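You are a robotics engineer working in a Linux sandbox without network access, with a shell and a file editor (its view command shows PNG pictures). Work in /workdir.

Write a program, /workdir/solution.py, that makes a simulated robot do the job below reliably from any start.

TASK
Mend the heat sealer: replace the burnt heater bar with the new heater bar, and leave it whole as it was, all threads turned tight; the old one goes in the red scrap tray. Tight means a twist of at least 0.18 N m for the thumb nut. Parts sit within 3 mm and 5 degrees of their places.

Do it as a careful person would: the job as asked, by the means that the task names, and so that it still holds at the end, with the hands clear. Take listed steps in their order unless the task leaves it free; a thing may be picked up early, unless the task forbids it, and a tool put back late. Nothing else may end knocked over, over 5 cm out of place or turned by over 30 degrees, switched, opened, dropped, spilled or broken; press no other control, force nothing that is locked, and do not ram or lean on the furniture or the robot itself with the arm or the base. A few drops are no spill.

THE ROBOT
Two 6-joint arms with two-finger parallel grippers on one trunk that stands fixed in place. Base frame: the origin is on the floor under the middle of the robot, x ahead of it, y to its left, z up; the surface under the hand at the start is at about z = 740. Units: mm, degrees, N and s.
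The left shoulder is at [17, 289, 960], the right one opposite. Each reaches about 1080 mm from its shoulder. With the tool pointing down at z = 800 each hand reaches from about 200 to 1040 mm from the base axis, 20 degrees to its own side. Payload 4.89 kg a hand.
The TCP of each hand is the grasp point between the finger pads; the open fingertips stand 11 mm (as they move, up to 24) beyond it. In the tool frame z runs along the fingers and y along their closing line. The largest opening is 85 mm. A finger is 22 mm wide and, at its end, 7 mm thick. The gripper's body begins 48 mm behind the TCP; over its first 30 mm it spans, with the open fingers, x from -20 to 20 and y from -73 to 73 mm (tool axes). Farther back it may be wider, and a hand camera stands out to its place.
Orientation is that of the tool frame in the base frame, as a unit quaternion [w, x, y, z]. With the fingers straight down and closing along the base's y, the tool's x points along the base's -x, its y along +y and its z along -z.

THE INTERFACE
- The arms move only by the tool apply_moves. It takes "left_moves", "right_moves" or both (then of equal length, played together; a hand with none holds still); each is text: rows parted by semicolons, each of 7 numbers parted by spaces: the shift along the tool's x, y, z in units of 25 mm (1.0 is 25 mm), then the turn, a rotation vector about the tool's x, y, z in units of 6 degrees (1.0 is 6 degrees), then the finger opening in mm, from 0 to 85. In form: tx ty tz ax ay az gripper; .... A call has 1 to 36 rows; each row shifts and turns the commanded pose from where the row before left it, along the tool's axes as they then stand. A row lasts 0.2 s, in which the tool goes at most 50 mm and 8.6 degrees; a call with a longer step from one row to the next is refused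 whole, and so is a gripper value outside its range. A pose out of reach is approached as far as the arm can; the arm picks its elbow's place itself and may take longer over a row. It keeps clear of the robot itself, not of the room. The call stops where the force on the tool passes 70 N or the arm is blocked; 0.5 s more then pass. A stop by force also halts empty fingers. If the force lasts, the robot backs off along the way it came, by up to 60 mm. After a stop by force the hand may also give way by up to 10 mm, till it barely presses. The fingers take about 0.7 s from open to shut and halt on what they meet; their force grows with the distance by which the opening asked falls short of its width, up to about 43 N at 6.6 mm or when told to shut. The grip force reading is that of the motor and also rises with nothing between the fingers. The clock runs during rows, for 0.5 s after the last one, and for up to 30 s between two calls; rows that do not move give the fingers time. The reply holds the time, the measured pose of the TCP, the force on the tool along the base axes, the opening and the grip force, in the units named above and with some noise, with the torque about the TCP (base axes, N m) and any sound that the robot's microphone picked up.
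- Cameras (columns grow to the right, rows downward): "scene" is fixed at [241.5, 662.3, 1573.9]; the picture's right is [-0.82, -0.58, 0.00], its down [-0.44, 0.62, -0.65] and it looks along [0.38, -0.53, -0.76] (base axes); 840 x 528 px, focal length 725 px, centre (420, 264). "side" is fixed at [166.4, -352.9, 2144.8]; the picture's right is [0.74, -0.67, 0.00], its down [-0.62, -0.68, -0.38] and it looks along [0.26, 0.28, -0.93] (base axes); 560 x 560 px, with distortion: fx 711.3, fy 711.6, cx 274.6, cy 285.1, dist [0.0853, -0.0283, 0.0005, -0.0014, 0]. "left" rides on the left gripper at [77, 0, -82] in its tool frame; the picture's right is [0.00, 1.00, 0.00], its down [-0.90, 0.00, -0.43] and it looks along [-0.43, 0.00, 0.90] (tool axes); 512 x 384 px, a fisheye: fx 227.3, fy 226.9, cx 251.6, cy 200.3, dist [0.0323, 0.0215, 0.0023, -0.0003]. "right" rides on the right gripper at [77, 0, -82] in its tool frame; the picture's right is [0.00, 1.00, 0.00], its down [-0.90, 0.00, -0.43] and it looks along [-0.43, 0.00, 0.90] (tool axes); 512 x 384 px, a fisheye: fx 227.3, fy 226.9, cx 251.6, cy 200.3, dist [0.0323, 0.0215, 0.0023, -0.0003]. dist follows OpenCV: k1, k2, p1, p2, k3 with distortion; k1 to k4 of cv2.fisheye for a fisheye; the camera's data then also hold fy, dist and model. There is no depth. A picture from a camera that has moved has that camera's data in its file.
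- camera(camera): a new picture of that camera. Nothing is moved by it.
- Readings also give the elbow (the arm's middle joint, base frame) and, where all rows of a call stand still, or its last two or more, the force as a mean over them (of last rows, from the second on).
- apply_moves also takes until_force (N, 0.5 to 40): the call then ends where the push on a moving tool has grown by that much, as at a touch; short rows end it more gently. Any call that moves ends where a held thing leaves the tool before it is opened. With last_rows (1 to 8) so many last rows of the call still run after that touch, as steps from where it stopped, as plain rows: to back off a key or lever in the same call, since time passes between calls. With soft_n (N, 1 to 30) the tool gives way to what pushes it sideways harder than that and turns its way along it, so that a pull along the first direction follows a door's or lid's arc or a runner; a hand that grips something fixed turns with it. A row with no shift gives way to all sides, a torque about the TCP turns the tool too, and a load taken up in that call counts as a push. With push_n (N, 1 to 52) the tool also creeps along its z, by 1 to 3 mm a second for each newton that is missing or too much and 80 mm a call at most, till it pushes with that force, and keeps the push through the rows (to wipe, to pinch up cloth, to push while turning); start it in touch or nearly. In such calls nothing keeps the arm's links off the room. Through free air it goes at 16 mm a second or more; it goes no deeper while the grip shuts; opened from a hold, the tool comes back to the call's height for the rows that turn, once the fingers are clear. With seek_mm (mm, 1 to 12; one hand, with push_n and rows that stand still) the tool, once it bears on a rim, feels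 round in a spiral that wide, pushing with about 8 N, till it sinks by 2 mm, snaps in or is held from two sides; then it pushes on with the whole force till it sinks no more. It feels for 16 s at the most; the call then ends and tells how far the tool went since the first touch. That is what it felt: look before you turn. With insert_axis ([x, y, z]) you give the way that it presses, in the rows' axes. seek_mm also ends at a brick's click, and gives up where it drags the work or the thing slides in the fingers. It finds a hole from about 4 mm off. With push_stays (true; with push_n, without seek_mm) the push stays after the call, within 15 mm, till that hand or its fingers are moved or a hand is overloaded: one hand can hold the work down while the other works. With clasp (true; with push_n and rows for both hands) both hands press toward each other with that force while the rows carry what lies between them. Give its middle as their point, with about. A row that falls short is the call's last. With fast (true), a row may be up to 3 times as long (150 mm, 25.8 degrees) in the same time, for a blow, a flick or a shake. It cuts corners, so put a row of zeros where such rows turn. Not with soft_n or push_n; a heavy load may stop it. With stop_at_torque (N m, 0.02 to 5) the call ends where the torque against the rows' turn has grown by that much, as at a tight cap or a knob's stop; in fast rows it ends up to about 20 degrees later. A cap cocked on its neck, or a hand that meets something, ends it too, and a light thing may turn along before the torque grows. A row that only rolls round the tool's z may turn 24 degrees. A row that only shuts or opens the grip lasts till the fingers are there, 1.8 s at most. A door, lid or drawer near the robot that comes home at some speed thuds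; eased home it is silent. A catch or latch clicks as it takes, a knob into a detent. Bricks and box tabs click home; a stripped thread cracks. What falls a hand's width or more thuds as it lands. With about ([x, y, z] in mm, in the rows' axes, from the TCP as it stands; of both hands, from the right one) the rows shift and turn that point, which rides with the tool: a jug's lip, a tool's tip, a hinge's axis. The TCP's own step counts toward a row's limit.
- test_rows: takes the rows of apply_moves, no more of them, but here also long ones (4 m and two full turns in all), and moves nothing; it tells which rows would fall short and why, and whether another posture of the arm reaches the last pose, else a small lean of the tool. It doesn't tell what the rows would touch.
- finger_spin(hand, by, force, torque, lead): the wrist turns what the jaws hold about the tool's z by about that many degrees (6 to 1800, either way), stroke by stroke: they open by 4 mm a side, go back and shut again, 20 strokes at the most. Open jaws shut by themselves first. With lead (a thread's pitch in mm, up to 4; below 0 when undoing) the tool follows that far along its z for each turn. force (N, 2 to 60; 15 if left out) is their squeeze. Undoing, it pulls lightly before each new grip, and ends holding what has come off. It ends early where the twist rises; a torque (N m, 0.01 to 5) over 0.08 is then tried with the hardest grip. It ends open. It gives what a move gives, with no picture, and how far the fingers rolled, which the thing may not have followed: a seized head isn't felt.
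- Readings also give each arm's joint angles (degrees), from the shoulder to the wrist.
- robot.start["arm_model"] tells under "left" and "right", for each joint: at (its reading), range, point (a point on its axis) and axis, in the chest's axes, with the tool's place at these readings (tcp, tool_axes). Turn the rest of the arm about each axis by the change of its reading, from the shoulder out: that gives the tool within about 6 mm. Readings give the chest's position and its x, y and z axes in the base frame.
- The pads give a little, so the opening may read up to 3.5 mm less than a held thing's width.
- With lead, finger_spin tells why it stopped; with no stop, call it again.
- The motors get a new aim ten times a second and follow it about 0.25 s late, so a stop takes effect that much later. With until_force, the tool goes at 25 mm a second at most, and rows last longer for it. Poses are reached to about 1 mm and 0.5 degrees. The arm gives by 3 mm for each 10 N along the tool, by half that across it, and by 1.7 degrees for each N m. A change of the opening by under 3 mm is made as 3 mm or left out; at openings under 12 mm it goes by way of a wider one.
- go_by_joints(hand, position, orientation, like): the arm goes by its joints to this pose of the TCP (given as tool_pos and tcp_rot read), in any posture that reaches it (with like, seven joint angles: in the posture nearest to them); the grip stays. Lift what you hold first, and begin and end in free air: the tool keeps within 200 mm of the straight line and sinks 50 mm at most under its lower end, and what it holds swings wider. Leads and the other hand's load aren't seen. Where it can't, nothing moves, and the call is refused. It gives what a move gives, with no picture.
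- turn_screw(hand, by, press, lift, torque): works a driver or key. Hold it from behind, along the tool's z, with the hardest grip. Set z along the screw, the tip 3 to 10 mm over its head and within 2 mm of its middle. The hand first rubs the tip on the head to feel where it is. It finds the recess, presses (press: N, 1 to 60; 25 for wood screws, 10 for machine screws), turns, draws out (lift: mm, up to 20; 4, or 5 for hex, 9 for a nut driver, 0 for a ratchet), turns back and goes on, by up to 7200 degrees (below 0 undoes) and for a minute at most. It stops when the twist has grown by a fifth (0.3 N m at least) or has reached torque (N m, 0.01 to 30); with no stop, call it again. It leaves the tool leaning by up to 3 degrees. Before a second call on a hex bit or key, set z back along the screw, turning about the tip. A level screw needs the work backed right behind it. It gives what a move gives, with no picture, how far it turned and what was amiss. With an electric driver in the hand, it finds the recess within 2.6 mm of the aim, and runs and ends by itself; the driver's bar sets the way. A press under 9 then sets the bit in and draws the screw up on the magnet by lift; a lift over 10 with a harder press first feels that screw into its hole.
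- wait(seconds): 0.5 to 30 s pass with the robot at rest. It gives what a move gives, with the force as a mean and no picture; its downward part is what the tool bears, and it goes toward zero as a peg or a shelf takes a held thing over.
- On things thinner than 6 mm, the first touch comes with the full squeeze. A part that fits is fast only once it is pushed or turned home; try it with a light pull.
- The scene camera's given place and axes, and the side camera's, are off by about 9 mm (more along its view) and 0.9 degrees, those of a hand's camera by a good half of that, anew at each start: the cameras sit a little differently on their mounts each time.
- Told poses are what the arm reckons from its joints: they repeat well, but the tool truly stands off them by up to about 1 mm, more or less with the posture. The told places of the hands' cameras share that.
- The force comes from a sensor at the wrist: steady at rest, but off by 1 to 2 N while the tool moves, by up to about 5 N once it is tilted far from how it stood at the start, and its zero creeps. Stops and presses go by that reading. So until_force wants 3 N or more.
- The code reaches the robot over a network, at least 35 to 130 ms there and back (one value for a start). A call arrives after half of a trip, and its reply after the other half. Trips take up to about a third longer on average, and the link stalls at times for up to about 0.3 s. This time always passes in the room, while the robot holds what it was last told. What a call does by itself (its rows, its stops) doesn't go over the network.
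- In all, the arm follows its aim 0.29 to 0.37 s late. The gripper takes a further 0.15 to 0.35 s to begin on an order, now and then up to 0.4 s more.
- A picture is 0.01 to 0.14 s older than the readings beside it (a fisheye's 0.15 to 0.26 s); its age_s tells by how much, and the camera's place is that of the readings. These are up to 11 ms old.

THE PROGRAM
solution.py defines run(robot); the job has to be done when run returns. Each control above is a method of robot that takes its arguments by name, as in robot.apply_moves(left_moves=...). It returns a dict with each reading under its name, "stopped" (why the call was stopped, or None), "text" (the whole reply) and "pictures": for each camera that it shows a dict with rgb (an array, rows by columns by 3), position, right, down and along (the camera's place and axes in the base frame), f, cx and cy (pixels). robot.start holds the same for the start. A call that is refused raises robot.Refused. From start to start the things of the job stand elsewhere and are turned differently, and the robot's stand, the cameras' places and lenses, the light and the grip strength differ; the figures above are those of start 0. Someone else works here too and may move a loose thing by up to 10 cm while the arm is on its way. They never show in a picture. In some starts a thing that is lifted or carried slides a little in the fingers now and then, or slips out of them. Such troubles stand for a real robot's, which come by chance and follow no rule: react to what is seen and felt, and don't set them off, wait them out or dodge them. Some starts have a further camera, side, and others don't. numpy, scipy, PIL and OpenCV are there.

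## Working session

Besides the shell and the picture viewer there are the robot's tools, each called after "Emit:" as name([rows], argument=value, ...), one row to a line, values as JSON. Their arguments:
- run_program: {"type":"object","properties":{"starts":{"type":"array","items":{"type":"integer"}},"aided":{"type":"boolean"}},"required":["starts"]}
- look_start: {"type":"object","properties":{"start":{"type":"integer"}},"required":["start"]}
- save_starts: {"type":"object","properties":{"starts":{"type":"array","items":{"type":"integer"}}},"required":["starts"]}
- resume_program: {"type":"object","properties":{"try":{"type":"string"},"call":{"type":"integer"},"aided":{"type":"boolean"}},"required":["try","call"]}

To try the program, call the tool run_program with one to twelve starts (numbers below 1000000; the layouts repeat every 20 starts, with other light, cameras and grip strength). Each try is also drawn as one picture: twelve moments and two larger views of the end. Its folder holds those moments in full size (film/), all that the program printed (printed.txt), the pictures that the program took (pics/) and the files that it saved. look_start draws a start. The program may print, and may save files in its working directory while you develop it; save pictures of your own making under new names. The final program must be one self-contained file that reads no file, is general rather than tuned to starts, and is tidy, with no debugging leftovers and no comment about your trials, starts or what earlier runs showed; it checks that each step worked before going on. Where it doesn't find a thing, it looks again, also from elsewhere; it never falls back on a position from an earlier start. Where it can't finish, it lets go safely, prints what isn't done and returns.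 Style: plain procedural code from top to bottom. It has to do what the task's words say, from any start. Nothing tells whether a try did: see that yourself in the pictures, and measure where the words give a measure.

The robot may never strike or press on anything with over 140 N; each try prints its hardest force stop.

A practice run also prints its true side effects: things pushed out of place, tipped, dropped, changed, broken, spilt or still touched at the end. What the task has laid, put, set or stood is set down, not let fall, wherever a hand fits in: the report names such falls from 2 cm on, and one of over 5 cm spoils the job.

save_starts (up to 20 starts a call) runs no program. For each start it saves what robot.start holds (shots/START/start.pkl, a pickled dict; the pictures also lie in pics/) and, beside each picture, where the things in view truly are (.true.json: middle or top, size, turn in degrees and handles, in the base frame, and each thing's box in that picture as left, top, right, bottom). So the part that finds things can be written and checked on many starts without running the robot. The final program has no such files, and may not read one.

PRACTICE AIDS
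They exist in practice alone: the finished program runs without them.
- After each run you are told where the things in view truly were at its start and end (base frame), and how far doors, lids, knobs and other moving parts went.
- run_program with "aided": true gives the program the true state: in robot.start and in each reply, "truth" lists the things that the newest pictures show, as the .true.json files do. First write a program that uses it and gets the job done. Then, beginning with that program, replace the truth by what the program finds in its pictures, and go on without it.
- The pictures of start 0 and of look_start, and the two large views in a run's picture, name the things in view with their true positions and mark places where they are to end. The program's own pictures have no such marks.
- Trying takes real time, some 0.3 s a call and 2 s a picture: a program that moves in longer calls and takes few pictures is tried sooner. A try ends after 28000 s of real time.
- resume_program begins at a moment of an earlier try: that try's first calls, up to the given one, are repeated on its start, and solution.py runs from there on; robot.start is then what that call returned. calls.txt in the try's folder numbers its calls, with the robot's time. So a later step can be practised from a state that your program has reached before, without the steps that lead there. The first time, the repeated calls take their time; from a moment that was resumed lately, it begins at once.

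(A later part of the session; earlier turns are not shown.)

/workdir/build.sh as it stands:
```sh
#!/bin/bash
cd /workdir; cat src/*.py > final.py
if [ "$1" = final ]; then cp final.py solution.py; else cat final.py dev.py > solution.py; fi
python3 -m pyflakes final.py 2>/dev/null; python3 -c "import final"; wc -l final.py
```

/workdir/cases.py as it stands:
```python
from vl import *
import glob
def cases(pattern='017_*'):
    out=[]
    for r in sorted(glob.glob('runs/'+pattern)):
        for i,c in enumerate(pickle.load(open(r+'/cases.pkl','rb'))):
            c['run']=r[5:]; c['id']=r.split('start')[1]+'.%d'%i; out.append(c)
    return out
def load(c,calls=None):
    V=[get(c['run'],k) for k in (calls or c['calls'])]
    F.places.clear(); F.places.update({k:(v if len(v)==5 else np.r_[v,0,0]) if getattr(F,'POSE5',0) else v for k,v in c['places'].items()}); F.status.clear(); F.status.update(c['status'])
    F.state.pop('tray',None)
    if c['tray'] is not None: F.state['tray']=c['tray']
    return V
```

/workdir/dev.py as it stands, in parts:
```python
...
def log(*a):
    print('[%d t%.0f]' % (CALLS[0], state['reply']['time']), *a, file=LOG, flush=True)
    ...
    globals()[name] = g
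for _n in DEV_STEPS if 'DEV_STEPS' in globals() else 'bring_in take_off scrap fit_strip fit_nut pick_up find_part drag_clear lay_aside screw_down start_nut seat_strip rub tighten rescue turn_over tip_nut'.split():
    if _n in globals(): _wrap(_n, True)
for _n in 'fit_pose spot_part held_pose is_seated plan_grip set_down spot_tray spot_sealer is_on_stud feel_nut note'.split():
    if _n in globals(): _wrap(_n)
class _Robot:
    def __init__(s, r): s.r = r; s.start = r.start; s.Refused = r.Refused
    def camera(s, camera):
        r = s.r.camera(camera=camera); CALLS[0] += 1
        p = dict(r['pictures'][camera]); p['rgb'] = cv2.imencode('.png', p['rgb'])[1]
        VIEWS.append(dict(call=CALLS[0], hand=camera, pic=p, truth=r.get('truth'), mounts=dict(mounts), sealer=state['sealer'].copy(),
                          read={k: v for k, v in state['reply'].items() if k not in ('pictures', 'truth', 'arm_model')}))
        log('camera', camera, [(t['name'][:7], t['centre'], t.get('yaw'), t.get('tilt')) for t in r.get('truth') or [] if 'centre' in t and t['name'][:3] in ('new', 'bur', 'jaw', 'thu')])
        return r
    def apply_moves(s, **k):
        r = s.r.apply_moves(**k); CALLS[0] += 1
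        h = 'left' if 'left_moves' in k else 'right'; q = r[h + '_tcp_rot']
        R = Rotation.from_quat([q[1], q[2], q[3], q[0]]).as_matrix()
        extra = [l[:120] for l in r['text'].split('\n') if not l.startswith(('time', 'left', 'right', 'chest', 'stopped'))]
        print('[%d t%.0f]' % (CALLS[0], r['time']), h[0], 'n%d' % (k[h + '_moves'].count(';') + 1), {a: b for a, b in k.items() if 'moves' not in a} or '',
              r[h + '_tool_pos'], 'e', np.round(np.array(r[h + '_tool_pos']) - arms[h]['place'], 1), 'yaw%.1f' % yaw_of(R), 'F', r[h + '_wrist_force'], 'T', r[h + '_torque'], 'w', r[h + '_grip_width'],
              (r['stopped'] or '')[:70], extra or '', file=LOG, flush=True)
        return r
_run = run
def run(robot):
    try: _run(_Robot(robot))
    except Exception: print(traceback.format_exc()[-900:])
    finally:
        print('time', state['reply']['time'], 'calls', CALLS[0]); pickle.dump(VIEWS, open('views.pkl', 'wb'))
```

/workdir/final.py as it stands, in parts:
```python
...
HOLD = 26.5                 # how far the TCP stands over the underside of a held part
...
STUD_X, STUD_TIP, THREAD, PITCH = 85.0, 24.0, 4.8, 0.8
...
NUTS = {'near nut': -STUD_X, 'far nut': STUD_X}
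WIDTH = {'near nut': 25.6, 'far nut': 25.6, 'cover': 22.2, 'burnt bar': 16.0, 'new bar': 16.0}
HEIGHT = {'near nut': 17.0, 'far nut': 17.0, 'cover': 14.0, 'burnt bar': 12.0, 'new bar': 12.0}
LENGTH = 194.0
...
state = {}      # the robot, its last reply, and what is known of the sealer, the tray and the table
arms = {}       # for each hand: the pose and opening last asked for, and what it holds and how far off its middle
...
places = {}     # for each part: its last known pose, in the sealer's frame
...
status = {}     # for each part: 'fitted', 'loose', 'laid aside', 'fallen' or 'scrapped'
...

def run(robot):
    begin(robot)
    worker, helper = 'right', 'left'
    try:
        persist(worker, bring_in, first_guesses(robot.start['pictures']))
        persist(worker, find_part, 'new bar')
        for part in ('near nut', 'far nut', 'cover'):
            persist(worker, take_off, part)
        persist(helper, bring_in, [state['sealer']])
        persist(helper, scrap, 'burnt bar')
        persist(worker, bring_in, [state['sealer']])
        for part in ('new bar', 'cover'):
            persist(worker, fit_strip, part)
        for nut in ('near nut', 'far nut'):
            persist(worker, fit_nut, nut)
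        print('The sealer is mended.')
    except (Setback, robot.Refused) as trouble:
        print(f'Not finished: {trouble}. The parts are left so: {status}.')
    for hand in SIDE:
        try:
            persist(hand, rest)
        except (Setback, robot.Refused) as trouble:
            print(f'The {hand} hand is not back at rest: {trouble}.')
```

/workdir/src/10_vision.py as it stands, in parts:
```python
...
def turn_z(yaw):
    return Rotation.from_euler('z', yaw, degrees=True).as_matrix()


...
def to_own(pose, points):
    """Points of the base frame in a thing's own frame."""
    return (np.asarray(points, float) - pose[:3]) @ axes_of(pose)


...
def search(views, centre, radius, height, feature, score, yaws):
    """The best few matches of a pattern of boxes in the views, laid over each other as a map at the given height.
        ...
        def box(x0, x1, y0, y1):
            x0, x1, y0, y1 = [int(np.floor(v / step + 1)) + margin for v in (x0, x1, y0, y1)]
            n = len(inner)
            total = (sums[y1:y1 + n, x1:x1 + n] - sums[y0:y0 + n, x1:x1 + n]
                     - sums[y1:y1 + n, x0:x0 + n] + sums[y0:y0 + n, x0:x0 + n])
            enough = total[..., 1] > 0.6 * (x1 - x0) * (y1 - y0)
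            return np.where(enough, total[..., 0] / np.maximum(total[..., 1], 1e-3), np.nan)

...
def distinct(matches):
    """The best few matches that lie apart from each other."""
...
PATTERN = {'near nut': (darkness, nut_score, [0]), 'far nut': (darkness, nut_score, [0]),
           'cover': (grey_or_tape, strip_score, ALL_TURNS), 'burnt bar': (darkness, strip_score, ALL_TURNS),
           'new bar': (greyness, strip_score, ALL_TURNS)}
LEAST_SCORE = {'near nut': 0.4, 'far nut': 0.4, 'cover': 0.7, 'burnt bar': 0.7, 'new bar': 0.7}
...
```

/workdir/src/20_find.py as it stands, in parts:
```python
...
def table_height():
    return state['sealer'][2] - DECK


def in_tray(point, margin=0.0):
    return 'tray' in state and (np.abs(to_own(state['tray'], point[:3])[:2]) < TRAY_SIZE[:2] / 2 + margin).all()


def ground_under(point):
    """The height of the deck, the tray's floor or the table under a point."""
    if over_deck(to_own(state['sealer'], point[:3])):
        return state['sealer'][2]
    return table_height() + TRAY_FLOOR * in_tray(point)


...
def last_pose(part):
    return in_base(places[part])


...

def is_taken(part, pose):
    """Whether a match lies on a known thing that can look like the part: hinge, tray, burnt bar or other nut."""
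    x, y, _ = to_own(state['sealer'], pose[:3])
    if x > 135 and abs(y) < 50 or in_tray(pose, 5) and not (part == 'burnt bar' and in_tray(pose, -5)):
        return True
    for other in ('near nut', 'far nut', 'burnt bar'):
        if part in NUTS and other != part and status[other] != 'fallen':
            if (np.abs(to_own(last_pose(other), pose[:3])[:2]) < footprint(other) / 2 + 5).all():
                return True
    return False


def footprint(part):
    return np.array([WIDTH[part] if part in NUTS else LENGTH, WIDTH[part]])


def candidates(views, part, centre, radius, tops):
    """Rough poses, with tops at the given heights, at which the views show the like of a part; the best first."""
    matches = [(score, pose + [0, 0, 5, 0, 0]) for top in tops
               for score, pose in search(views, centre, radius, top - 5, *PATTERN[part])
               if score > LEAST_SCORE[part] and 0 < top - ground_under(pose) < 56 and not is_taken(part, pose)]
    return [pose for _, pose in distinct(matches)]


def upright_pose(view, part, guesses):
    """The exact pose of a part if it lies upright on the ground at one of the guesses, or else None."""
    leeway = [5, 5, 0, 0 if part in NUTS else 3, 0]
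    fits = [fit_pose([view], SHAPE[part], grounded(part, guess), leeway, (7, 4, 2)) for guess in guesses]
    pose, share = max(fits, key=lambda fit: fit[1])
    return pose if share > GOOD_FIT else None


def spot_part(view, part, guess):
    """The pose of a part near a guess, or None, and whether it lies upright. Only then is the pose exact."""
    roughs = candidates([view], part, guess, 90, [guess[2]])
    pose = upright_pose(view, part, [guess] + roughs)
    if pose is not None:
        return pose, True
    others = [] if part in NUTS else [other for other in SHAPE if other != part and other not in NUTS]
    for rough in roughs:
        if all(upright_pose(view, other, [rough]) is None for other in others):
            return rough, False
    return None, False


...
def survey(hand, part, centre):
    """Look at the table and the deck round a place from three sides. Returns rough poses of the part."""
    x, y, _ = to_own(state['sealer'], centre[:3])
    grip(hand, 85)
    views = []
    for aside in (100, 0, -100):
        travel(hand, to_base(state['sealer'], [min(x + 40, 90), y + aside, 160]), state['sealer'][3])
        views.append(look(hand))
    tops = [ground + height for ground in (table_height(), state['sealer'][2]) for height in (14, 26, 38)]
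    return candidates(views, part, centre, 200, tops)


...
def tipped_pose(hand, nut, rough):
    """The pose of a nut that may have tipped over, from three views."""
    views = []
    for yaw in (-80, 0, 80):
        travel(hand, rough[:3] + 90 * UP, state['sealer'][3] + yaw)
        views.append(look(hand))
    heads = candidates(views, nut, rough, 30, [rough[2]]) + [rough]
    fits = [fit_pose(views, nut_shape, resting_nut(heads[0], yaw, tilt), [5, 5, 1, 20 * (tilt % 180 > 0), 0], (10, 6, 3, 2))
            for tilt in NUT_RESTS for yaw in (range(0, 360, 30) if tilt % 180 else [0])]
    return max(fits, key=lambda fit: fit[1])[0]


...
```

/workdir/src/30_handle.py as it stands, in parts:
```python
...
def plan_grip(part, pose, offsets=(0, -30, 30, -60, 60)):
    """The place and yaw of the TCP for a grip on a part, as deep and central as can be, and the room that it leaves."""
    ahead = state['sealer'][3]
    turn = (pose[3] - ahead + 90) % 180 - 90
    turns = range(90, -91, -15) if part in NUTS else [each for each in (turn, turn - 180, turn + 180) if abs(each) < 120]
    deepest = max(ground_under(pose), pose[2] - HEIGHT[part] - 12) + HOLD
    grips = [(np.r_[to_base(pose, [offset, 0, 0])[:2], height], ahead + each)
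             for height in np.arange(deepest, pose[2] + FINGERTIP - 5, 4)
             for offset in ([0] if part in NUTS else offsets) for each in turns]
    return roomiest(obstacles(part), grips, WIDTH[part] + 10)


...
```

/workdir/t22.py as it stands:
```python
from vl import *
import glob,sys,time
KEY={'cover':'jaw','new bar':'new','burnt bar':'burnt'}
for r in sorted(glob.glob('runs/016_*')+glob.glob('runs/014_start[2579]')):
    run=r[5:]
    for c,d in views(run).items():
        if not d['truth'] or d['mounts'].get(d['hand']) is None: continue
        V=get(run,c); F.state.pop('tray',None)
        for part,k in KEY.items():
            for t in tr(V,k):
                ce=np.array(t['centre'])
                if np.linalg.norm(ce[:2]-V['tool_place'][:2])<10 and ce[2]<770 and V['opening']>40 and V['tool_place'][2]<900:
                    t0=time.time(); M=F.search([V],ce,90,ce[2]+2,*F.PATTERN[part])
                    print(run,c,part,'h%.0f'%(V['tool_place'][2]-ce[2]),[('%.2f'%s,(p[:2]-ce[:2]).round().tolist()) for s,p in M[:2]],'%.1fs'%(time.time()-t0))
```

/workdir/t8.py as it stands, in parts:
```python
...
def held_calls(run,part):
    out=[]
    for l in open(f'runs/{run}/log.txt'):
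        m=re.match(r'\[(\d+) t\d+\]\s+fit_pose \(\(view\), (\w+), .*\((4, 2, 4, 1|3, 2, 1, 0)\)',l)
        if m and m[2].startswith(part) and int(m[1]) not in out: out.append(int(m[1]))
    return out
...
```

```bash
cd /workdir && python3 - <<'E'
def sub(f,a,b,n=1):
    s=open(f).read(); assert s.count(a)>=1,(f,a); open(f,'w').write(s.replace(a,b) if n==0 else s.replace(a,b,n))
sub('src/10_vision.py','''            x0, x1, y0, y1 = [int(np.floor(v / step + 1)) + margin for v in (x0, x1, y0, y1)]
''','''            x0, y0 = [int(np.floor(low / step)) + 1 + margin for low in (x0, y0)]
            x1, y1 = [int(np.ceil(high / step)) + margin for high in (x1, y1)]
''')
E
./build.sh; python3 t22.py | awk '{$1="";$2="";print}' | cut -c1-45 | sort | uniq | paste - - - ; cat > t23.py <<'E'
from cases import *
import sys,time
seen=set()
for c in cases():
    t=c['truth']
    if not t: continue
    key=(c['run'],c['part'],t['tilt']//10,tuple(np.round(np.array(t['centre'])/15)))
    if key in seen or (sys.argv[1]=='nut')!=(c['part'] in F.NUTS): continue
    seen.add(key); V=load(c,c['calls'][:3]); part=c['part']; ce=np.array(t['centre'])
    for k in F.places: F.places[k]=np.r_[F.places[k],0,0]
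    centre=F.last_pose(part); t0=time.time()
    tops=[g+h for g in (740,796) for h in (14,26,38)]
    M=F.distinct([(s,p+[0,0,5,0,0]) for top in tops for s,p in F.search(V,centre,200,top-5,*F.PATTERN[part]) if s>F.LEAST_SCORE[part] and 0<top-F.ground_under(p)<56 and not F.is_taken(part,p)])
    def d(p):
        e=(p[:3]-np.r_[ce[:2],t['foot_top_z'][1]])@F.turn_z(p[3])
        return '%s'%e.round().astype(int) if np.linalg.norm(e[:2])<20 else 'at%s'%F.to_own(F.state['sealer'],p[:3]).round().astype(int)
    print(c['id'],part[:3],'t%d'%t['tilt'],F.to_own(F.state['sealer'],ce).round().astype(int),' '.join('%.2f%s'%(s,d(p)) for s,p in M[:2]),len(M))
print(time.time()-t0)
E
python3 t23.py strip; python3 t23.py nut
```

```text
1440 final.py
  cover h83 [('1.61', [2.0, -2.0]), ('0.64', 	  cover h83 [('1.62', [2.0, 0.0]), ('0.67', [	  cover h84 [('1.59', [4.0, 2.0]), ('0.62', [
  cover h84 [('1.62', [4.0, 0.0]), ('0.63', [	  cover h84 [('1.62', [4.0, 2.0]), ('0.65', [	  cover h84 [('1.63', [2.0, -2.0]), ('0.64', 
  cover h84 [('1.64', [4.0, 0.0]), ('0.67', [	  cover h84 [('1.64', [4.0, 2.0]), ('0.66', [	  cover h84 [('1.65', [4.0, 0.0]), ('0.62', [
  cover h84 [('1.69', [4.0, 0.0]), ('0.63', [	  cover h84 [('1.69', [4.0, 0.0]), ('0.66', [	  cover h84 [('1.72', [2.0, -2.0]), ('0.68', 
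  cover h84 [('1.75', [2.0, 0.0]), ('0.68', [	  cover h84 [('1.75', [2.0, 0.0]), ('0.71', [	  cover h85 [('1.55', [4.0, 2.0]), ('0.63', [
  cover h85 [('1.57', [2.0, 0.0]), ('0.67', [	  cover h85 [('1.57', [4.0, 2.0]), ('0.61', [	  cover h85 [('1.60', [4.0, 0.0]), ('0.62', [
  cover h85 [('1.62', [2.0, 2.0]), ('0.69', [	  cover h85 [('1.64', [2.0, 2.0]), ('0.70', [	  cover h85 [('1.65', [2.0, 0.0]), ('0.68', [
  cover h85 [('1.65', [4.0, 0.0]), ('0.65', [	  cover h85 [('1.67', [2.0, 0.0]), ('0.70', [	  cover h85 [('1.73', [2.0, 0.0]), ('0.65', [
  cover h85 [('1.73', [2.0, 0.0]), ('0.68', [	  cover h85 [('1.74', [2.0, 0.0]), ('0.69', [	  cover h85 [('1.75', [2.0, 0.0]), ('0.69', [
  new bar h85 [('1.64', [0.0, 2.0]), ('0.69',	  new bar h85 [('1.69', [1.0, 1.0]), ('0.69',	  new bar h85 [('1.71', [2.0, 4.0]), ('0.72',
  new bar h85 [('1.74', [0.0, -2.0]), ('0.70'	  new bar h86 [('1.52', [2.0, 1.0]), ('0.63',	  new bar h86 [('1.74', [2.0, 1.0]), ('0.70',
  new bar h86 [('1.74', [2.0, 1.0]), ('0.71',	  new bar h86 [('1.75', [4.0, 3.0]), ('0.71',	  new bar h86 [('1.76', [2.0, -2.0]), ('0.69'
  new bar h86 [('1.81', [1.0, -2.0]), ('0.74'		
1.0 cov t0 [ -6 -74 -49] 1.80at[  68 -186  -42] 1.53[-2  1 13] 3
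1.1 cov t0 [  -6 -106  -49] 1.83at[  66 -185  -42] 1.72[0 2 1] 4
1.2 cov t0 [-13 -62 -49] 1.81at[  66 -185  -42] 1.49[1 2 1] 3
1.4 cov t180 [-15 -66 -49] 1.80at[  67 -184  -42] 1.30[-2  0  1] 2
1.5 cov t180 [ -15 -106  -49] 1.82at[  67 -183  -42] 1.66[-3 -1  1] 3
1.6 cov t180 [ -5 -59 -49] 1.80at[  65 -185  -42] 1.25[ 0 -4  1] 2
1.7 cov t90 [ -4 -77 -45] 1.87[-2 -3  3] 1.82at[  65 -186  -42] 4
1.8 cov t90 [  -4 -106  -45] 1.95[ 0 -1  3] 1.84at[  66 -186  -42] 5
1.9 bur t57 [-8 12 22] 1.98[ 3 -2 -6] 1.01at[ -2 196 -30] 5
1.10 bur t0 [-5 12  6] 1.90[4 3 2] 1.04at[ -4 201 -42] 5
1.11 new t0 [  5 -72 -50] 1.87at[  -7 -121  -30] 1.78[1 2 2] 4
1.12 new t0 [   4 -106  -50] 1.53at[  -8 -128  -30] 1.45[0 5 2] 2
10.0 cov t0 [-20 -72 -49] 1.68[-1 -1 13] 1.42at[  67 -204  -30] 2
10.1 cov t0 [ -19 -106  -49] 1.82at[  71 -218  -42] 1.76[-1 -1 13] 3
10.2 cov t0 [ -6 -22   7] 1.37[-1  1 13] 0.83at[-32 -42 -18] 4
10.4 cov t0 [ -6 -34   7] 1.34[-1  1 13] 0.76at[  66 -186  -18] 2
10.5 cov t90 [ -6 -63 -45] 1.79[2 0 3] 0.82at[  66 -186  -18] 3
10.6 bur t0 [  0  79 -50] 1.38[ 0 -1  2] 1.29at[ -5 -54 -42] 5
10.7 bur t0 [  0 106 -50] 1.50[ 0 -2  2] 1.08at[  0 200 -42] 4
10.8 bur t90 [-7  9  8] 2.34[ 1  4 -2] 1.34at[-12 -44 -18] 5
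10.12 new t180 [-9 35  6] 1.80at[ -5 -62 -30] 1.44[ 1 -4  2] 3
11.0 new t180 [ -9 -27   6] 1.46[ 1 -3  2] 1
13.0 cov t0 [ 17 -90 -49] 1.75at[ -11 -224  -42] 1.42[-4  1 13] 3
13.1 cov t0 [  17 -106  -49] 1.70at[ -13 -227  -42] 1.58[-3 -1 13] 4
13.2 cov t0 [   2 -104  -49] 1.39[ 0 -1  1] 1.05at[ -14 -189  -18] 3
13.3 cov t0 [-10 -61 -49] 1.63at[ -14 -217  -30] 1.43[-1  0  1] 2
13.4 cov t0 [  -9 -105  -49] 1.66at[ -13 -226  -42] 1.59[-4  1 13] 4
13.5 cov t0 [  -9 -117  -49] 1.60[-1  1 13] 1.29at[ -16 -205  -18] 4
13.7 bur t0 [  0  84 -50] 1.37[0 0 2] 1.02at[ -2 196 -30] 3
13.8 bur t0 [  0 106 -50] 1.42[ 0 -2  2] 1.14at[  0 200 -42] 4
13.9 bur t21 [-7 11 22] 2.17[ 1 -1 -4] 1.09at[ -5 199 -42] 5
13.10 new t59 [-8 10 22] 1.37[ 0 -3 -6] 0.92at[  -8 -104  -42] 2
13.11 new t164 [-18 -90 -39] 1.56[ 2  2 -7] 0.74at[-42 -76 -18] 2
13.12 new t180 [  7 -70 -50] 1.61[-2 -2  2] 0.88at[ -11 -109  -42] 2
13.13 new t180 [   8 -104  -50] 1.54[-1  1  2] 0.90at[ -14 -107  -42] 2
2.0 cov t0 [-8  1 20] 1.69at[  73 -160  -42] 1.29[-1 -1  0] 2
2.2 cov t0 [-10 -56 -49] 1.62at[  73 -164  -42] 1.48[-1 -4 13] 3
2.3 cov t0 [ -10 -104  -49] 1.71[0 0 1] 1.39at[  78 -203  -42] 5
2.5 cov t0 [   3 -105  -49] 1.75[-1 -2 13] 1.53at[  80 -203  -42] 5
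2.6 bur t0 [  5 108 -50] 1.43[ 1 -4  2] 1.06at[  0 199 -42] 3
2.7 bur t174 [-8 28 16] 2.06[ -3  -3 -18] 1.06at[ -1 198 -42] 3
2.8 new t180 [   3 -157  -50] 1.70[2 0 2] 1
6.0 cov t90 [ -1 -56 -45] 1.56[ 1 -2  3] 1.53at[  24 -158  -42] 3
6.1 cov t90 [  -1 -106  -45] 1.82[ 0 -1  3] 1.37at[  22 -189  -42] 5
6.2 cov t0 [-13 -95 -49] 1.80[ 0 -2  1] 1.71at[  20 -186  -42] 3
6.3 cov t14 [-8  1 20] 1.67at[  20 -188  -42] 1.32[-1 -1 -3] 2
6.4 cov t39 [-7  4 16] 1.71at[  21 -187  -42] 1.28[-1 -4 -3] 3
6.5 cov t134 [-8 16 20] 1.68at[  21 -187  -42] 1.27[-1  2  5] 3
6.6 bur t0 [ -3  71 -50] 1.26[2 1 2] 1.07at[  0 201 -42] 4
6.7 bur t0 [ -1 104 -50] 1.39[ 1 -3  2] 1.08at[  1 200 -42] 4
6.8 bur t90 [-7 20  8] 1.95[ 2  2 -2] 0.93at[ -2 195 -30] 3
6.9 bur t90 [-8 19  8] 2.00[ 3  3 -2] 0.93at[ -5 195 -30] 4
6.12 new t90 [  7 -95 -48] 1.60[ 1 -4 -2] 1
6.13 new t90 [ -9 -48 -48] 1.39[ 0  1 -2] 0.88at[ 78 -43 -30] 3
7.0 cov t0 [ 10 -70 -49] 1.62[ 0  0 13] 1.34at[ -68 -209  -18] 3
7.1 cov t0 [  10 -106  -49] 1.75at[ -69 -229  -42] 1.72[0 2 1] 4
7.2 cov t0 [-18 -65 -49] 1.66[ 0 -1 13] 1.43at[ -68 -211  -18] 2
7.3 cov t0 [ -17 -104  -49] 1.77at[ -69 -230  -42] 1.71[-1  0 13] 4
7.4 cov t0 [ -9 -30   7] 1.41[2 0 1] 0.74at[-28  42 -18] 2
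7.5 cov t180 [ -9 -79 -49] 1.38[0 1 1] 0.83at[ -78 -161  -42] 2
8.0 cov t0 [-10 -79 -49] 1.78at[ -50 -193  -42] 1.66[-2  0 13] 3
8.1 cov t0 [ -11 -105  -49] 1.81at[ -52 -196  -42] 1.74[1 1 1] 4
8.2 cov t0 [-9  0 20] 1.80at[ -53 -194  -42] 1.38[ 1 -1  0] 2
8.4 cov t0 [ 11 -94 -49] 1.80at[ -52 -195  -42] 1.69[-1  0 13] 4
8.5 bur t0 [ -1  83 -50] 1.40[1 0 2] 1.01at[  4 197 -30] 4
8.6 bur t0 [  1 105 -50] 1.45[-1 -1  2] 1.12at[  0 200 -42] 4
8.7 bur t0 [ -2  74 -50] 1.38[3 0 2] 1.06at[  3 200 -42] 5
8.9 new t90 [-9 -9  8] 1.55[ 1  2 10] 1.14at[ -50 -109  -42] 4
8.12 new t90 [-14 -10   8] 1.43[ 0  3 10] 1.19at[ -47 -109  -42] 3
1.164177417755127
1.15 nea t180 [  3 -68 -48] 0.64[ 5 -2 -3] 0.52at[80 -4 14] 2
1.16 nea t0 [  2 -58 -48] 0.64[-3  3 21] 0.51at[80 -4 14] 2
1.17 far t42 [-67 -67 -45] 0.96[ -3  -2 -14] 0.74at[80 -2 14] 2
11.4 nea t180 [  9 -58 -48] 1.05[-2  3  9] 1
13.16 nea t90 [-21 -58 -43] 0.89[-2  4  7] 1
13.17 nea t90 [-23 -69 -43] 0.83[ -1  -2 -14] 1
13.18 nea t90 [ 20 -57 -43] 0.86[-5  3 -1] 1
13.19 far t180 [ -2 -56 -48] 0.79at[81 -4 14] 0.50[ 2  8 -3] 2
2.12 nea t180 [ -49 -174  -34] 0.98[ 4 -7 -4] 0.74at[81 -1 14] 2
2.13 nea t180 [ -4 -96 -48] 1.08[ 2 -4 -3] 0.80at[82 -1 14] 2
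6.15 nea t0 [  16 -112  -48] 0.93[ 2 -3 -3] 0.42at[-84   2  26] 2
6.16 nea t180 [  11 -136  -48] 1.08[ 4 -3 -3] 1
6.17 far t180 [ -84 -193  -48] 0.87[ 3  1 -3] 1
6.18 far t180 [ 16 -82 -36] 0.82[  5  -3 -15] 1
7.10 far t0 [ -4 -77 -48] 0.84at[  20 -106  -42] 0.62at[80 -4 14] 5
7.11 far t0 [  14 -107  -40] 1.33at[  16 -202  -42] 0.91[ 2 -2  2] 5
8.13 nea t180 [ -22 -262  -48] 1.31[ 4  0 -3] 0.86[-2 18 21] 2
8.14 nea t123 [ 10 -56 -41] 1.32[ 0  1 -7] 1
8.15 far t29 [  19 -136  -45] 1.36[  4  -3 -11] 1
8.16 far t43 [  16 -116  -32] 1.09[-2  4 -4] 1
0.3507416248321533
```

```bash
cd /workdir && python3 - <<'E'
def sub(f,a,b,n=1):
    s=open(f).read(); assert s.count(a)>=1,(f,a); open(f,'w').write(s.replace(a,b) if n==0 else s.replace(a,b,n))
f='src/20_find.py'
s=open(f).read(); i=s.index('def is_taken('); j=s.index('def upright_pose(')
s=s[:i]+'''def footprint(part):
    return np.array([WIDTH[part] if part in NUTS else LENGTH, WIDTH[part]])


def is_taken(part, pose):
    """Whether a match lies on a known thing that can look like the part."""
    x, y, _ = to_own(state['sealer'], pose[:3])
    on_hinge, on_stud = x > 135 and abs(y) < 50, np.hypot(abs(x) - STUD_X, y) < 12
    on_tray = in_tray(pose, 5) and not (part == 'burnt bar' and in_tray(pose, -5))
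    on_dark_part = any((np.abs(to_own(last_pose(other), pose[:3])[:2]) < footprint(other) / 2 + 5).all()
                       for other in (*NUTS, 'burnt bar') if other != part and status[other] != 'fallen')
    return on_hinge or on_tray or part in NUTS and (on_stud or on_dark_part)


def candidates(views, part, centre, radius):
    """Rough poses at which the views show the like of a part, on or over the table or the deck; the best first."""
    matches = [(score, pose + [0, 0, 5, 0, 0])
               for ground in (table_height(), state['sealer'][2]) for height in ((12,) if part in NUTS else (9, 21, 33))
               for score, pose in search(views, centre, radius, ground + height, *PATTERN[part])
               if score > LEAST_SCORE[part] and abs(ground_under(pose) - ground) < 20 and not is_taken(part, pose)]
    return [pose for _, pose in distinct(matches)]


'''+s[j:]
s=s.replace("candidates([view], part, guess, 90, [guess[2]])","candidates([view], part, guess, 90)")
s=s.replace("""    tops = [ground + height for ground in (table_height(), state['sealer'][2]) for height in (14, 26, 38)]
    return candidates(views, part, centre, 200, tops)""","""    return candidates(views, part, centre, 200)""")
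s=s.replace("candidates(views, nut, rough, 30, [rough[2]])","candidates(views, nut, rough, 30)")
open(f,'w').write(s)
sub('src/30_handle.py',"pose[2] - HEIGHT[part] - 12) + HOLD","pose[2] - HEIGHT[part] - 16) + HOLD")
sub('dev.py',"""'bring_in take_off scrap fit_strip fit_nut pick_up find_part drag_clear lay_aside screw_down start_nut seat_strip rub tighten rescue turn_over tip_nut'""","""'bring_in take_off scrap fit_strip fit_nut pick_up find_part drag_clear lay_aside screw_down start_nut seat_strip rub tighten turn_over tip_nut survey inspect'""")
sub('dev.py',"'fit_pose spot_part held_pose is_seated plan_grip set_down spot_tray spot_sealer is_on_stud feel_nut note'","'spot_part held_pose is_seated set_down spot_tray spot_sealer is_on_stud feel_nut note plan_drag tipped_pose upright_pose reach_round'")
sub('dev.py',"""    def apply_moves(s, **k):
        r = s.r.apply_moves(**k); CALLS[0] += 1
""","""    def apply_moves(s, **k):
        h = 'left' if 'left_moves' in k else 'right'; part = arms[h]['holds']
        rows = [[float(x) for x in r.split()] for r in k[h + '_moves'].split(';')]
        side = [i for i, r in enumerate(rows) if np.hypot(r[0], r[1]) > 0.3]
        if INDUCE and part and len(k) == 1 and side and status[part] != 'fitted' and DROPS.get(part, 0) < INDUCE['most'] and RNG.random() < INDUCE['nut' if part in NUTS else 'strip'] and state['reply']['time'] > QUIET[0]:
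            DROPS[part] = DROPS.get(part, 0) + 1
            n = int(RNG.integers(max(side[0] - 2, 0), side[-1] + 1))
            rows = rows[:n] + [r[:6] + [WIDTH[part] + 12] for r in (rows[n:] + [[0] * 7] * 3)[:3]]
            txt = lambda R: '; '.join(' '.join('%.4f' % x for x in r) for r in R)
            s._apply(**{h + '_moves': txt(rows[:32] + [[0] * 6 + [WIDTH[part] + 12]] * 3)})
            r = dict(s._apply(**{h + '_moves': txt([[0] * 7] * 2)})); r['stopped'] = 'induced drop'
            log('INDUCED DROP', part); print('drop', part[:5], 'call', CALLS[0]); QUIET[0] = r['time'] + 5
            return r
        return s._apply(**k)
    def _apply(s, **k):
        r = s.r.apply_moves(**k); CALLS[0] += 1
""")
sub('dev.py',"class _Robot:","INDUCE = globals().get('INDUCE'); DROPS = {}; QUIET = [0]\nclass _Robot:")
sub('dev.py',"def run(robot):\n","def run(robot):\n    global RNG; RNG = np.random.default_rng(int(abs(robot.start['right_tool_pos'][0] * 10)) + int(robot.start['pictures']['scene']['rgb'][::50, ::50].sum()) + (INDUCE or {}).get('seed', 0))\n")
E
cat > build.sh <<'E'
#!/bin/bash
cd /workdir; cat src/*.py > final.py
if [ "$1" = final ]; then cp final.py solution.py; else (cat final.py; echo; echo "INDUCE = ${1:-None}"; cat dev.py) > solution.py; fi
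python3 -m pyflakes final.py 2>/dev/null; python3 -c "import final"; wc -l final.py
E
./build.sh "dict(most=2, strip=0.45, nut=0.0, seed=1)"; sed -n '/^def find_part/,/^def is_seated/p' final.py
```

```text
1438 final.py
def find_part(hand, part):
    """The pose of a loose part and whether it lies upright: look at its last place, round that, and then all over."""
    known = [last_pose(part)] if part in places else []
    for centre in [None] * (part in places and status[part] != 'fallen') + known + lookouts(hand):
        for guess in known if centre is None else survey(hand, part, centre):
            pose, upright = inspect(hand, part, guess)
            if pose is None or not upright and any(np.linalg.norm((pose - miss)[:2]) < 6 for miss in state['misses']):
                continue
            if part in NUTS and status[part] == 'laid aside' and np.linalg.norm((pose - known[0])[:3]) < 2.5:
                pose = known[0]
            note(part, 'loose', pose)
            return pose, upright
    raise Setback(f'the {part} was not found')


def is_seated(hand, part):
```

Emit:
run_program(starts=[1,2,6,7,8,10,13,15], aided=true)

```text
start 1: the program ran to its end; ended at 1098 s after 513 calls; force stops 0; side effects: none; picture: runs/019_start1/film.png
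truly, at the start (base frame, mm): new heater bar middle [596.0, -235.0, 746.0], turned -63.0 degrees; jaw cover middle [530.0, -50.0, 803.0], turned -90.0 degrees; thumb nut middle [445.0, -50.0, 818.0], turned -90.0 degrees; thumb nut middle [615.0, -50.0, 818.0], turned -90.0 degrees; red scrap tray top [540.0, 210.0, 744.0], turned -90.0 degrees; red scrap tray middle [540.0, 210.0, 755.0], turned -90.0 degrees; heat sealer arm middle [776.0, -50.0, 986.0], turned to 120.0 degrees (shut 0.0, open 120.0); leaflet middle [907.0, 340.0, 873.0], turned -97.0 degrees; returned heat sealer middle [558.0, -50.0, 801.0], turned -90.0 degrees
truly, at the end (base frame, mm): new heater bar middle [530.0, -50.0, 802.0], turned -90.0 degrees; jaw cover middle [530.0, -50.0, 804.0], turned -90.0 degrees; thumb nut middle [445.0, -51.0, 818.0], turned -114.0 degrees; thumb nut middle [615.0, -50.0, 820.0], turned -94.0 degrees; burnt heater bar middle [542.0, 213.0, 750.0], turned -90.0 degrees; red scrap tray top [540.0, 210.0, 744.0], turned -90.0 degrees
truly, parts that move: heat sealer arm turns from 0 (shut) to 120 (open) degrees: 120 at the start, 120 to 120 on the way, 120 at the end
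drop cover call 274
Setback: the cover slipped out of the fingers.
drop cover call 306
Setback: the cover slipped out of the fingers.
The sealer is mended.
time 1098.2 calls 513

start 2: the program ran to its end; ended at 1301 s after 603 calls; force stops 0; side effects: none; picture: runs/019_start2/film.png
truly, at the start (base frame, mm): new heater bar middle [602.0, -211.0, 746.0], turned 28.0 degrees; jaw cover middle [530.0, -50.0, 803.0], turned -90.0 degrees; thumb nut middle [445.0, -50.0, 818.0], turned -90.0 degrees; thumb nut middle [615.0, -50.0, 818.0], turned -90.0 degrees; red scrap tray top [540.0, 210.0, 744.0], turned -90.0 degrees; heat sealer arm middle [776.0, -50.0, 986.0], turned to 120.0 degrees (shut 0.0, open 120.0); red scrap tray middle [540.0, 210.0, 755.0], turned -90.0 degrees; returned heat sealer middle [557.0, -50.0, 801.0], turned -90.0 degrees; leaflet middle [872.0, 338.0, 873.0], turned -109.0 degrees
truly, at the end (base frame, mm): new heater bar middle [530.0, -50.0, 802.0], turned 90.0 degrees; jaw cover middle [530.0, -51.0, 803.0], turned -90.0 degrees; thumb nut middle [445.0, -51.0, 818.0], turned -164.0 degrees; thumb nut middle [615.0, -50.0, 818.0], turned -14.0 degrees; burnt heater bar middle [543.0, 213.0, 750.0], turned -90.0 degrees; red scrap tray top [540.0, 210.0, 744.0], turned -90.0 degrees
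truly, parts that move: heat sealer arm turns from 0 (shut) to 120 (open) degrees: 120 at the start, 120 to 120 on the way, 120 at the end
drop cover call 191
Setback: the cover slipped out of the fingers.
drop cover call 221
Setback: the cover slipped out of the fingers.
The sealer is mended.
time 1300.9 calls 603

start 6: the program ran to its end; ended at 1292 s after 627 calls; force stops 0; side effects: none; picture: runs/019_start6/film.png
truly, at the start (base frame, mm): new heater bar middle [552.0, -104.0, 746.0], turned 35.0 degrees; jaw cover middle [530.0, 50.0, 803.0], turned -90.0 degrees; thumb nut middle [445.0, 50.0, 818.0], turned -90.0 degrees; thumb nut middle [615.0, 50.0, 818.0], turned -90.0 degrees; red scrap tray top [540.0, 310.0, 744.0], turned -90.0 degrees; heat sealer arm middle [776.0, 50.0, 986.0], turned to 120.0 degrees (shut 0.0, open 120.0); returned heat sealer middle [558.0, 50.0, 801.0], turned -90.0 degrees; red scrap tray middle [540.0, 310.0, 755.0], turned -90.0 degrees; leaflet middle [868.0, 410.0, 873.0], turned -99.0 degrees
truly, at the end (base frame, mm): new heater bar middle [530.0, 49.0, 802.0], turned 90.0 degrees; jaw cover middle [530.0, 49.0, 803.0], turned -90.0 degrees; thumb nut middle [445.0, 49.0, 818.0], turned -157.0 degrees; thumb nut middle [615.0, 49.0, 818.0], turned 3.0 degrees; burnt heater bar middle [545.0, 311.0, 750.0], turned -90.0 degrees; red scrap tray top [540.0, 309.0, 744.0], turned -90.0 degrees
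truly, parts that move: heat sealer arm turns from 0 (shut) to 120 (open) degrees: 120 at the start, 120 to 120 on the way, 120 at the end
drop burnt call 223
Setback: the burnt bar slipped out of the fingers.
Setback: the fingers met something on their way to the burnt bar.
Setback: the fingers met something on their way to the burnt bar.
Setback: the fingers met something on their way to the burnt bar.
Setback: the fingers met something on their way to the burnt bar.
drop cover call 383
Setback: the cover slipped out of the fingers.
drop cover call 417
Setback: the cover slipped out of the fingers.
The sealer is mended.
time 1292.1 calls 627

start 7: the program ran to its end; ended at 710 s after 348 calls; force stops 0; side effects: none; picture: runs/019_start7/film.png
truly, at the start (base frame, mm): new heater bar middle [510.0, -278.0, 746.0], turned -174.0 degrees; jaw cover middle [580.0, -50.0, 803.0], turned -90.0 degrees; thumb nut middle [495.0, -50.0, 818.0], turned -90.0 degrees; thumb nut middle [665.0, -50.0, 818.0], turned -90.0 degrees; red scrap tray top [590.0, 210.0, 744.0], turned -90.0 degrees; red scrap tray middle [590.0, 210.0, 755.0], turned -90.0 degrees; returned heat sealer middle [607.0, -50.0, 801.0], turned -90.0 degrees; heat sealer arm middle [826.0, -50.0, 986.0], turned to 120.0 degrees (shut 0.0, open 120.0)
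truly, at the end (base frame, mm): new heater bar middle [552.0, -118.0, 746.0], turned 84.0 degrees; jaw cover middle [644.0, -174.0, 747.0], turned -90.0 degrees; thumb nut middle [495.0, -21.0, 804.0], turned -90.0 degrees; thumb nut middle [666.0, -22.0, 804.0], turned -90.0 degrees; burnt heater bar middle [591.0, 211.0, 750.0], turned -90.0 degrees; red scrap tray top [590.0, 210.0, 744.0], turned -90.0 degrees
truly, parts that move: heat sealer arm turns from 0 (shut) to 120 (open) degrees: 120 at the start, 120 to 120 on the way, 120 at the end
drop cover call 186
Setback: the cover slipped out of the fingers.
drop burnt call 235
Setback: the burnt bar slipped out of the fingers.
drop new b call 306
Setback: the new bar slipped out of the fingers.
Setback: there is no room to take the new bar.
Setback: there is no room to take the new bar.
Setback: there is no room to take the new bar.
Setback: there is no room to take the new bar.
Setback: there is no room to take the new bar.
Not finished: 6 attempts failed. The parts are left so: {'near nut': 'laid aside', 'far nut': 'laid aside', 'cover': 'laid aside', 'burnt bar': 'scrapped', 'new bar': 'loose'}.
time 709.5 calls 348

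start 8: the program ran to its end; ended at 1162 s after 566 calls; force stops 0; side effects: none; picture: runs/019_start8/film.png
truly, at the start (base frame, mm): new heater bar middle [478.0, -194.0, 746.0], turned 102.0 degrees; jaw cover middle [530.0, 0.0, 803.0], turned -90.0 degrees; thumb nut middle [445.0, 0.0, 818.0], turned -90.0 degrees; thumb nut middle [615.0, 0.0, 818.0], turned -90.0 degrees; red scrap tray top [540.0, 260.0, 744.0], turned -90.0 degrees; heat sealer arm middle [776.0, 0.0, 986.0], turned to 120.0 degrees (shut 0.0, open 120.0); red scrap tray middle [540.0, 260.0, 755.0], turned -90.0 degrees; returned heat sealer middle [558.0, 0.0, 801.0], turned -90.0 degrees; leaflet middle [834.0, 428.0, 873.0], turned -90.0 degrees
truly, at the end (base frame, mm): new heater bar middle [530.0, 0.0, 802.0], turned 90.0 degrees; jaw cover middle [530.0, 0.0, 803.0], turned -90.0 degrees; thumb nut middle [445.0, 0.0, 818.0], turned -159.0 degrees; thumb nut middle [615.0, 0.0, 818.0], turned -160.0 degrees; burnt heater bar middle [545.0, 263.0, 750.0], turned -90.0 degrees; red scrap tray top [540.0, 260.0, 744.0], turned -90.0 degrees
truly, parts that move: heat sealer arm turns from 0 (shut) to 120 (open) degrees: 120 at the start, 120 to 120 on the way, 120 at the end
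drop cover call 188
Setback: the cover slipped out of the fingers.
drop cover call 237
Setback: the cover slipped out of the fingers.
The sealer is mended.
time 1162.3 calls 566

start 10: the program ran to its end; ended at 1738 s after 844 calls; force stops 0; side effects: none; picture: runs/019_start10/film.png
truly, at the start (base frame, mm): new heater bar middle [502.0, -167.0, 746.0], turned 153.0 degrees; jaw cover middle [430.0, 50.0, 803.0], turned -90.0 degrees; thumb nut middle [345.0, 50.0, 818.0], turned -90.0 degrees; thumb nut middle [515.0, 50.0, 818.0], turned -90.0 degrees; red scrap tray top [440.0, 310.0, 744.0], turned -90.0 degrees; heat sealer arm middle [676.0, 50.0, 986.0], turned to 120.0 degrees (shut 0.0, open 120.0); leaflet middle [726.0, 441.0, 873.0], turned -75.0 degrees; returned heat sealer middle [458.0, 50.0, 801.0], turned -90.0 degrees; red scrap tray middle [440.0, 310.0, 755.0], turned -90.0 degrees; taped carton middle [850.0, -500.0, 810.0], turned -93.0 degrees
truly, at the end (base frame, mm): new heater bar middle [430.0, 50.0, 802.0], turned 90.0 degrees; jaw cover middle [430.0, 50.0, 803.0], turned -91.0 degrees; thumb nut middle [345.0, 50.0, 818.0], turned 17.0 degrees; thumb nut middle [515.0, 49.0, 818.0], turned 24.0 degrees; burnt heater bar middle [443.0, 313.0, 752.0], turned 81.0 degrees; red scrap tray top [440.0, 310.0, 744.0], turned -90.0 degrees; red scrap tray middle [440.0, 310.0, 755.0], turned -90.0 degrees
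truly, parts that move: heat sealer arm turns from 0 (shut) to 120 (open) degrees: 120 at the start, 120 to 120 on the way, 120 at the end
drop cover call 196
Setback: the cover slipped out of the fingers.
drop cover call 226
Setback: the cover slipped out of the fingers.
drop burnt call 355
Setback: the burnt bar slipped out of the fingers.
Setback: the fingers did not close on the burnt bar.
drop burnt call 459
Setback: the burnt bar slipped out of the fingers.
The sealer is mended.
time 1738.1 calls 844

start 13: the program ran to its end; ended at 1327 s after 642 calls; force stops 0; side effects: none; picture: runs/019_start13/film.png
truly, at the start (base frame, mm): new heater bar middle [569.0, -225.0, 746.0], turned -171.0 degrees; jaw cover middle [580.0, 0.0, 803.0], turned -90.0 degrees; thumb nut middle [495.0, 0.0, 818.0], turned -90.0 degrees; thumb nut middle [665.0, 0.0, 818.0], turned -90.0 degrees; red scrap tray top [590.0, 260.0, 744.0], turned -90.0 degrees; red scrap tray middle [590.0, 260.0, 755.0], turned -90.0 degrees; heat sealer arm middle [826.0, 0.0, 986.0], turned to 120.0 degrees (shut 0.0, open 120.0); returned heat sealer middle [608.0, 0.0, 801.0], turned -90.0 degrees; leaflet middle [879.0, 381.0, 873.0], turned -89.0 degrees
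truly, at the end (base frame, mm): new heater bar middle [580.0, -1.0, 802.0], turned -90.0 degrees; jaw cover middle [579.0, -1.0, 803.0], turned -90.0 degrees; thumb nut middle [495.0, -1.0, 818.0], turned 14.0 degrees; thumb nut middle [665.0, -1.0, 818.0], turned 14.0 degrees; burnt heater bar middle [592.0, 263.0, 750.0], turned -90.0 degrees; red scrap tray top [590.0, 260.0, 744.0], turned -90.0 degrees
truly, parts that move: heat sealer arm turns from 0 (shut) to 120 (open) degrees: 120 at the start, 120 to 120 on the way, 120 at the end
drop new b call 257
Setback: the right hand was stopped: induced drop.
drop new b call 276
Setback: the new bar slipped out of the fingers.
Setback: the fingers met something on their way to the new bar.
drop cover call 345
Setback: the cover slipped out of the fingers.
drop cover call 369
Setback: the cover slipped out of the fingers.
The sealer is mended.
time 1326.8 calls 642

start 15: the program ran to its end; ended at 914 s after 442 calls; force stops 0; side effects: none; picture: runs/019_start15/film.png
truly, at the start (base frame, mm): new heater bar middle [417.0, -154.0, 746.0], turned 174.0 degrees; jaw cover middle [580.0, -100.0, 803.0], turned -90.0 degrees; thumb nut middle [495.0, -100.0, 818.0], turned -90.0 degrees; thumb nut middle [665.0, -100.0, 818.0], turned -90.0 degrees; red scrap tray top [590.0, 160.0, 744.0], turned -90.0 degrees; heat sealer arm middle [826.0, -100.0, 986.0], turned to 120.0 degrees (shut 0.0, open 120.0); red scrap tray middle [590.0, 160.0, 755.0], turned -90.0 degrees; returned heat sealer middle [607.0, -100.0, 801.0], turned -90.0 degrees
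truly, at the end (base frame, mm): new heater bar middle [407.0, -262.0, 746.0], turned 174.0 degrees; jaw cover middle [603.0, -216.0, 747.0], turned -90.0 degrees; thumb nut middle [502.0, 82.0, 748.0], turned 72.0 degrees; thumb nut middle [663.0, -29.0, 748.0], turned 108.0 degrees; burnt heater bar middle [581.0, 3.0, 748.0], turned -92.0 degrees; red scrap tray top [590.0, 160.0, 744.0], turned -90.0 degrees
truly, parts that move: heat sealer arm turns from 0 (shut) to 120 (open) degrees: 120 at the start, 120 to 120 on the way, 120 at the end
drop cover call 243
Setback: the cover slipped out of the fingers.
drop cover call 267
Setback: the cover slipped out of the fingers.
drop burnt call 323
Setback: the burnt bar slipped out of the fingers.
Setback: the burnt bar slipped out of the fingers.
Setback: the fingers met something on their way to the burnt bar.
Setback: the fingers met something on their way to the burnt bar.
Setback: the fingers met something on their way to the burnt bar.
Setback: the fingers met something on their way to the burnt bar.
Not finished: 6 attempts failed. The parts are left so: {'near nut': 'laid aside', 'far nut': 'laid aside', 'cover': 'laid aside', 'burnt bar': 'loose', 'new bar': 'loose'}.
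time 913.7 calls 442
```

```bash
cd /workdir && cat > lg.sh <<'E'
#!/bin/bash
# lg.sh run from to [all]
python3 - "$@" <<'P'
import sys,re
run,a,b=sys.argv[1],int(sys.argv[2]),int(sys.argv[3]); mode=sys.argv[4] if len(sys.argv)>4 else ''
for l in open(f'/workdir/runs/{run}/log.txt'):
    m=re.match(r'\[(\d+) t',l)
    if not m or not a<=int(m[1])<=b: continue
    mv=re.match(r'\[\d+ t\d+\] [lr] n',l)
    if mv and mode!='all' and '{' not in l: continue
    if 'upright_pose' in l or (mode!='all' and re.search(r'\]    (inspect|survey|find_part|reach_round|note|pick_up|lay_aside|drag_clear) ',l)): continue
    l=re.sub(r' e \[.*?\]| T \[.*?\]','',l) if mode!='all' else l
    l=re.sub(r' +',' ',l).replace('.0,',',').replace('.0]',']').replace("'","")
    print(l.rstrip()[:230])
P
E
chmod +x lg.sh; ./lg.sh 019_start1 325 513 | grep -v "stop_at_torque" | cut -c1-170 | tail -48
```

```text
[345 t724] seat_strip -> None
[348 t728] camera right [(new hea, [530, -50, 802], -90, 0), (jaw cov, [530, -49, 804], -90, 0), (thumb n, [445, -22, 804], -90, 0), (thumb n, [615, -21, 804], 90, 0), (b
[348 t728] is_seated (right, cover) -> True
[348 t728] fit_strip -> None
[348 t728] >> fit_nut (right, near nut)
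[351 t732] camera right [(new hea, [530, -50, 802], -90, 0), (jaw cov, [530, -49, 804], -90, 0), (thumb n, [445, -22, 804], -90, 0), (thumb n, [615, -21, 804], 90, 0), (b
[351 t732] >> pick_up (right, near nut)
[351 t732] >> find_part (right, near nut)
[351 t732] >> inspect (right, near nut, [445.03 -21.46 814.3 90.15 0. ])
[354 t738] camera right [(new hea, [530, -50, 802], -90, 0), (jaw cov, [530, -49, 804], -90, 0), (thumb n, [445, -22, 804], -90, 0), (thumb n, [615, -21, 804], 90, 0), (b
[354 t738] spot_part (view, near nut, [445.03 -21.46 814.3 90.15 0. ]) -> ([444.65 -22.39 813.5 0. 0. ], True)
[358 t745] r n9 {until_force: 6} [445.3, -21.3, 822.2] yaw90.0 F [-0.4, 0.2, 0.2] w 36.0
[360 t748] r n3 {until_force: 12} [445.2, -21.4, 830.5] yaw90.0 F [-0.4, 0, -0.3] w 26.1
[360 t748] >> start_nut (right, near nut)
[365 t759] r n22 {until_force: 4} [444.9, -50, 841] yaw90.0 F [0.5, -1.1, 0.3] w 26.1 stopped in row 18 (right hand): the force on the tool changed by as mu
[367 t762] r n8 {until_force: 4} [445.2, -49.9, 842.9] yaw90.0 F [-1.2, -0.2, -0.3] w 26.1 stopped in row 5 (right hand): the force on the tool changed by as muc
[369 t765] r n8 {until_force: 4} [444.3, -50, 843.1] yaw90.0 F [-0.5, 0, -0.3] w 26.1 stopped in row 7 (right hand): the force on the tool changed by as muc
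[370 t767] is_on_stud (right) -> True
[370 t767] start_nut -> [444.9 -50. 841. ]
[370 t767] >> screw_down (right, near nut, [444.9 -50. 841. ])
[419 t889] >> tighten (right, -0.01)
[431 t909] tighten -> True
[433 t913] screw_down -> None
[436 t923] r n36 {until_force: 4} [445, -49.4, 851.4] yaw0.3 F [0, -0.4, 0.5] w 0.0 stopped in row 24 (right hand): the force on the tool changed by as mu
[437 t924] feel_nut (right, near nut) -> 0.10
[437 t924] fit_nut -> None
[437 t924] >> fit_nut (right, far nut)
[440 t928] camera right [(new hea, [530, -50, 802], -90, 0), (jaw cov, [530, -50, 804], -90, 0), (thumb n, [445, -51, 818], -115, 0), (thumb n, [615, -21, 804], 90, 0), (
[440 t928] >> pick_up (right, far nut)
[440 t928] >> find_part (right, far nut)
[440 t928] >> inspect (right, far nut, [615.02 -21.23 813.7 90.45 0. ])
[443 t934] camera right [(new hea, [530, -50, 802], -90, 0), (jaw cov, [530, -50, 804], -90, 0), (thumb n, [445, -51, 818], -115, 0), (thumb n, [615, -21, 804], 90, 0), (
[443 t934] spot_part (view, far nut, [615.02 -21.23 813.7 90.45 0. ]) -> ([614.6 -21.38 813.5 0. 0. ], True)
[447 t942] r n9 {until_force: 6} [615, -21.2, 823.5] yaw90.5 F [-0.1, -1.1, -0.9] w 36.0
[449 t945] r n3 {until_force: 12} [614.7, -21.5, 831] yaw90.0 F [-0.2, -0.2, 0.1] w 26.1
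[449 t945] >> start_nut (right, far nut)
[454 t956] r n22 {until_force: 4} [615, -50.3, 841.7] yaw90.5 F [-1, -1.7, -0.2] w 26.1 stopped in row 18 (right hand): the force on the tool changed by as mu
[456 t959] r n9 {until_force: 4} [615.1, -50.1, 843.1] yaw90.5 F [-0.8, -0.2, -0.6] w 26.1 stopped in row 7 (right hand): the force on the tool changed by as muc
[458 t962] r n9 {until_force: 4} [614.4, -50, 843.7] yaw90.5 F [-0.1, -0.3, -0.8] w 26.1 stopped in row 7 (right hand): the force on the tool changed by as muc
[459 t964] is_on_stud (right) -> True
[459 t964] start_nut -> [615. -50.3 841.7]
[459 t964] >> screw_down (right, far nut, [615. -50.3 841.7])
[496 t1062] >> tighten (right, 0.01)
[505 t1076] tighten -> True
[507 t1079] screw_down -> None
[510 t1089] r n36 {until_force: 4} [615.3, -49.1, 852.8] yaw0.3 F [0, 0, 0] w 0.0 stopped in row 24 (right hand): the force on the tool changed by as mu
[511 t1091] feel_nut (right, far nut) -> 1.50
[511 t1091] fit_nut -> None
```

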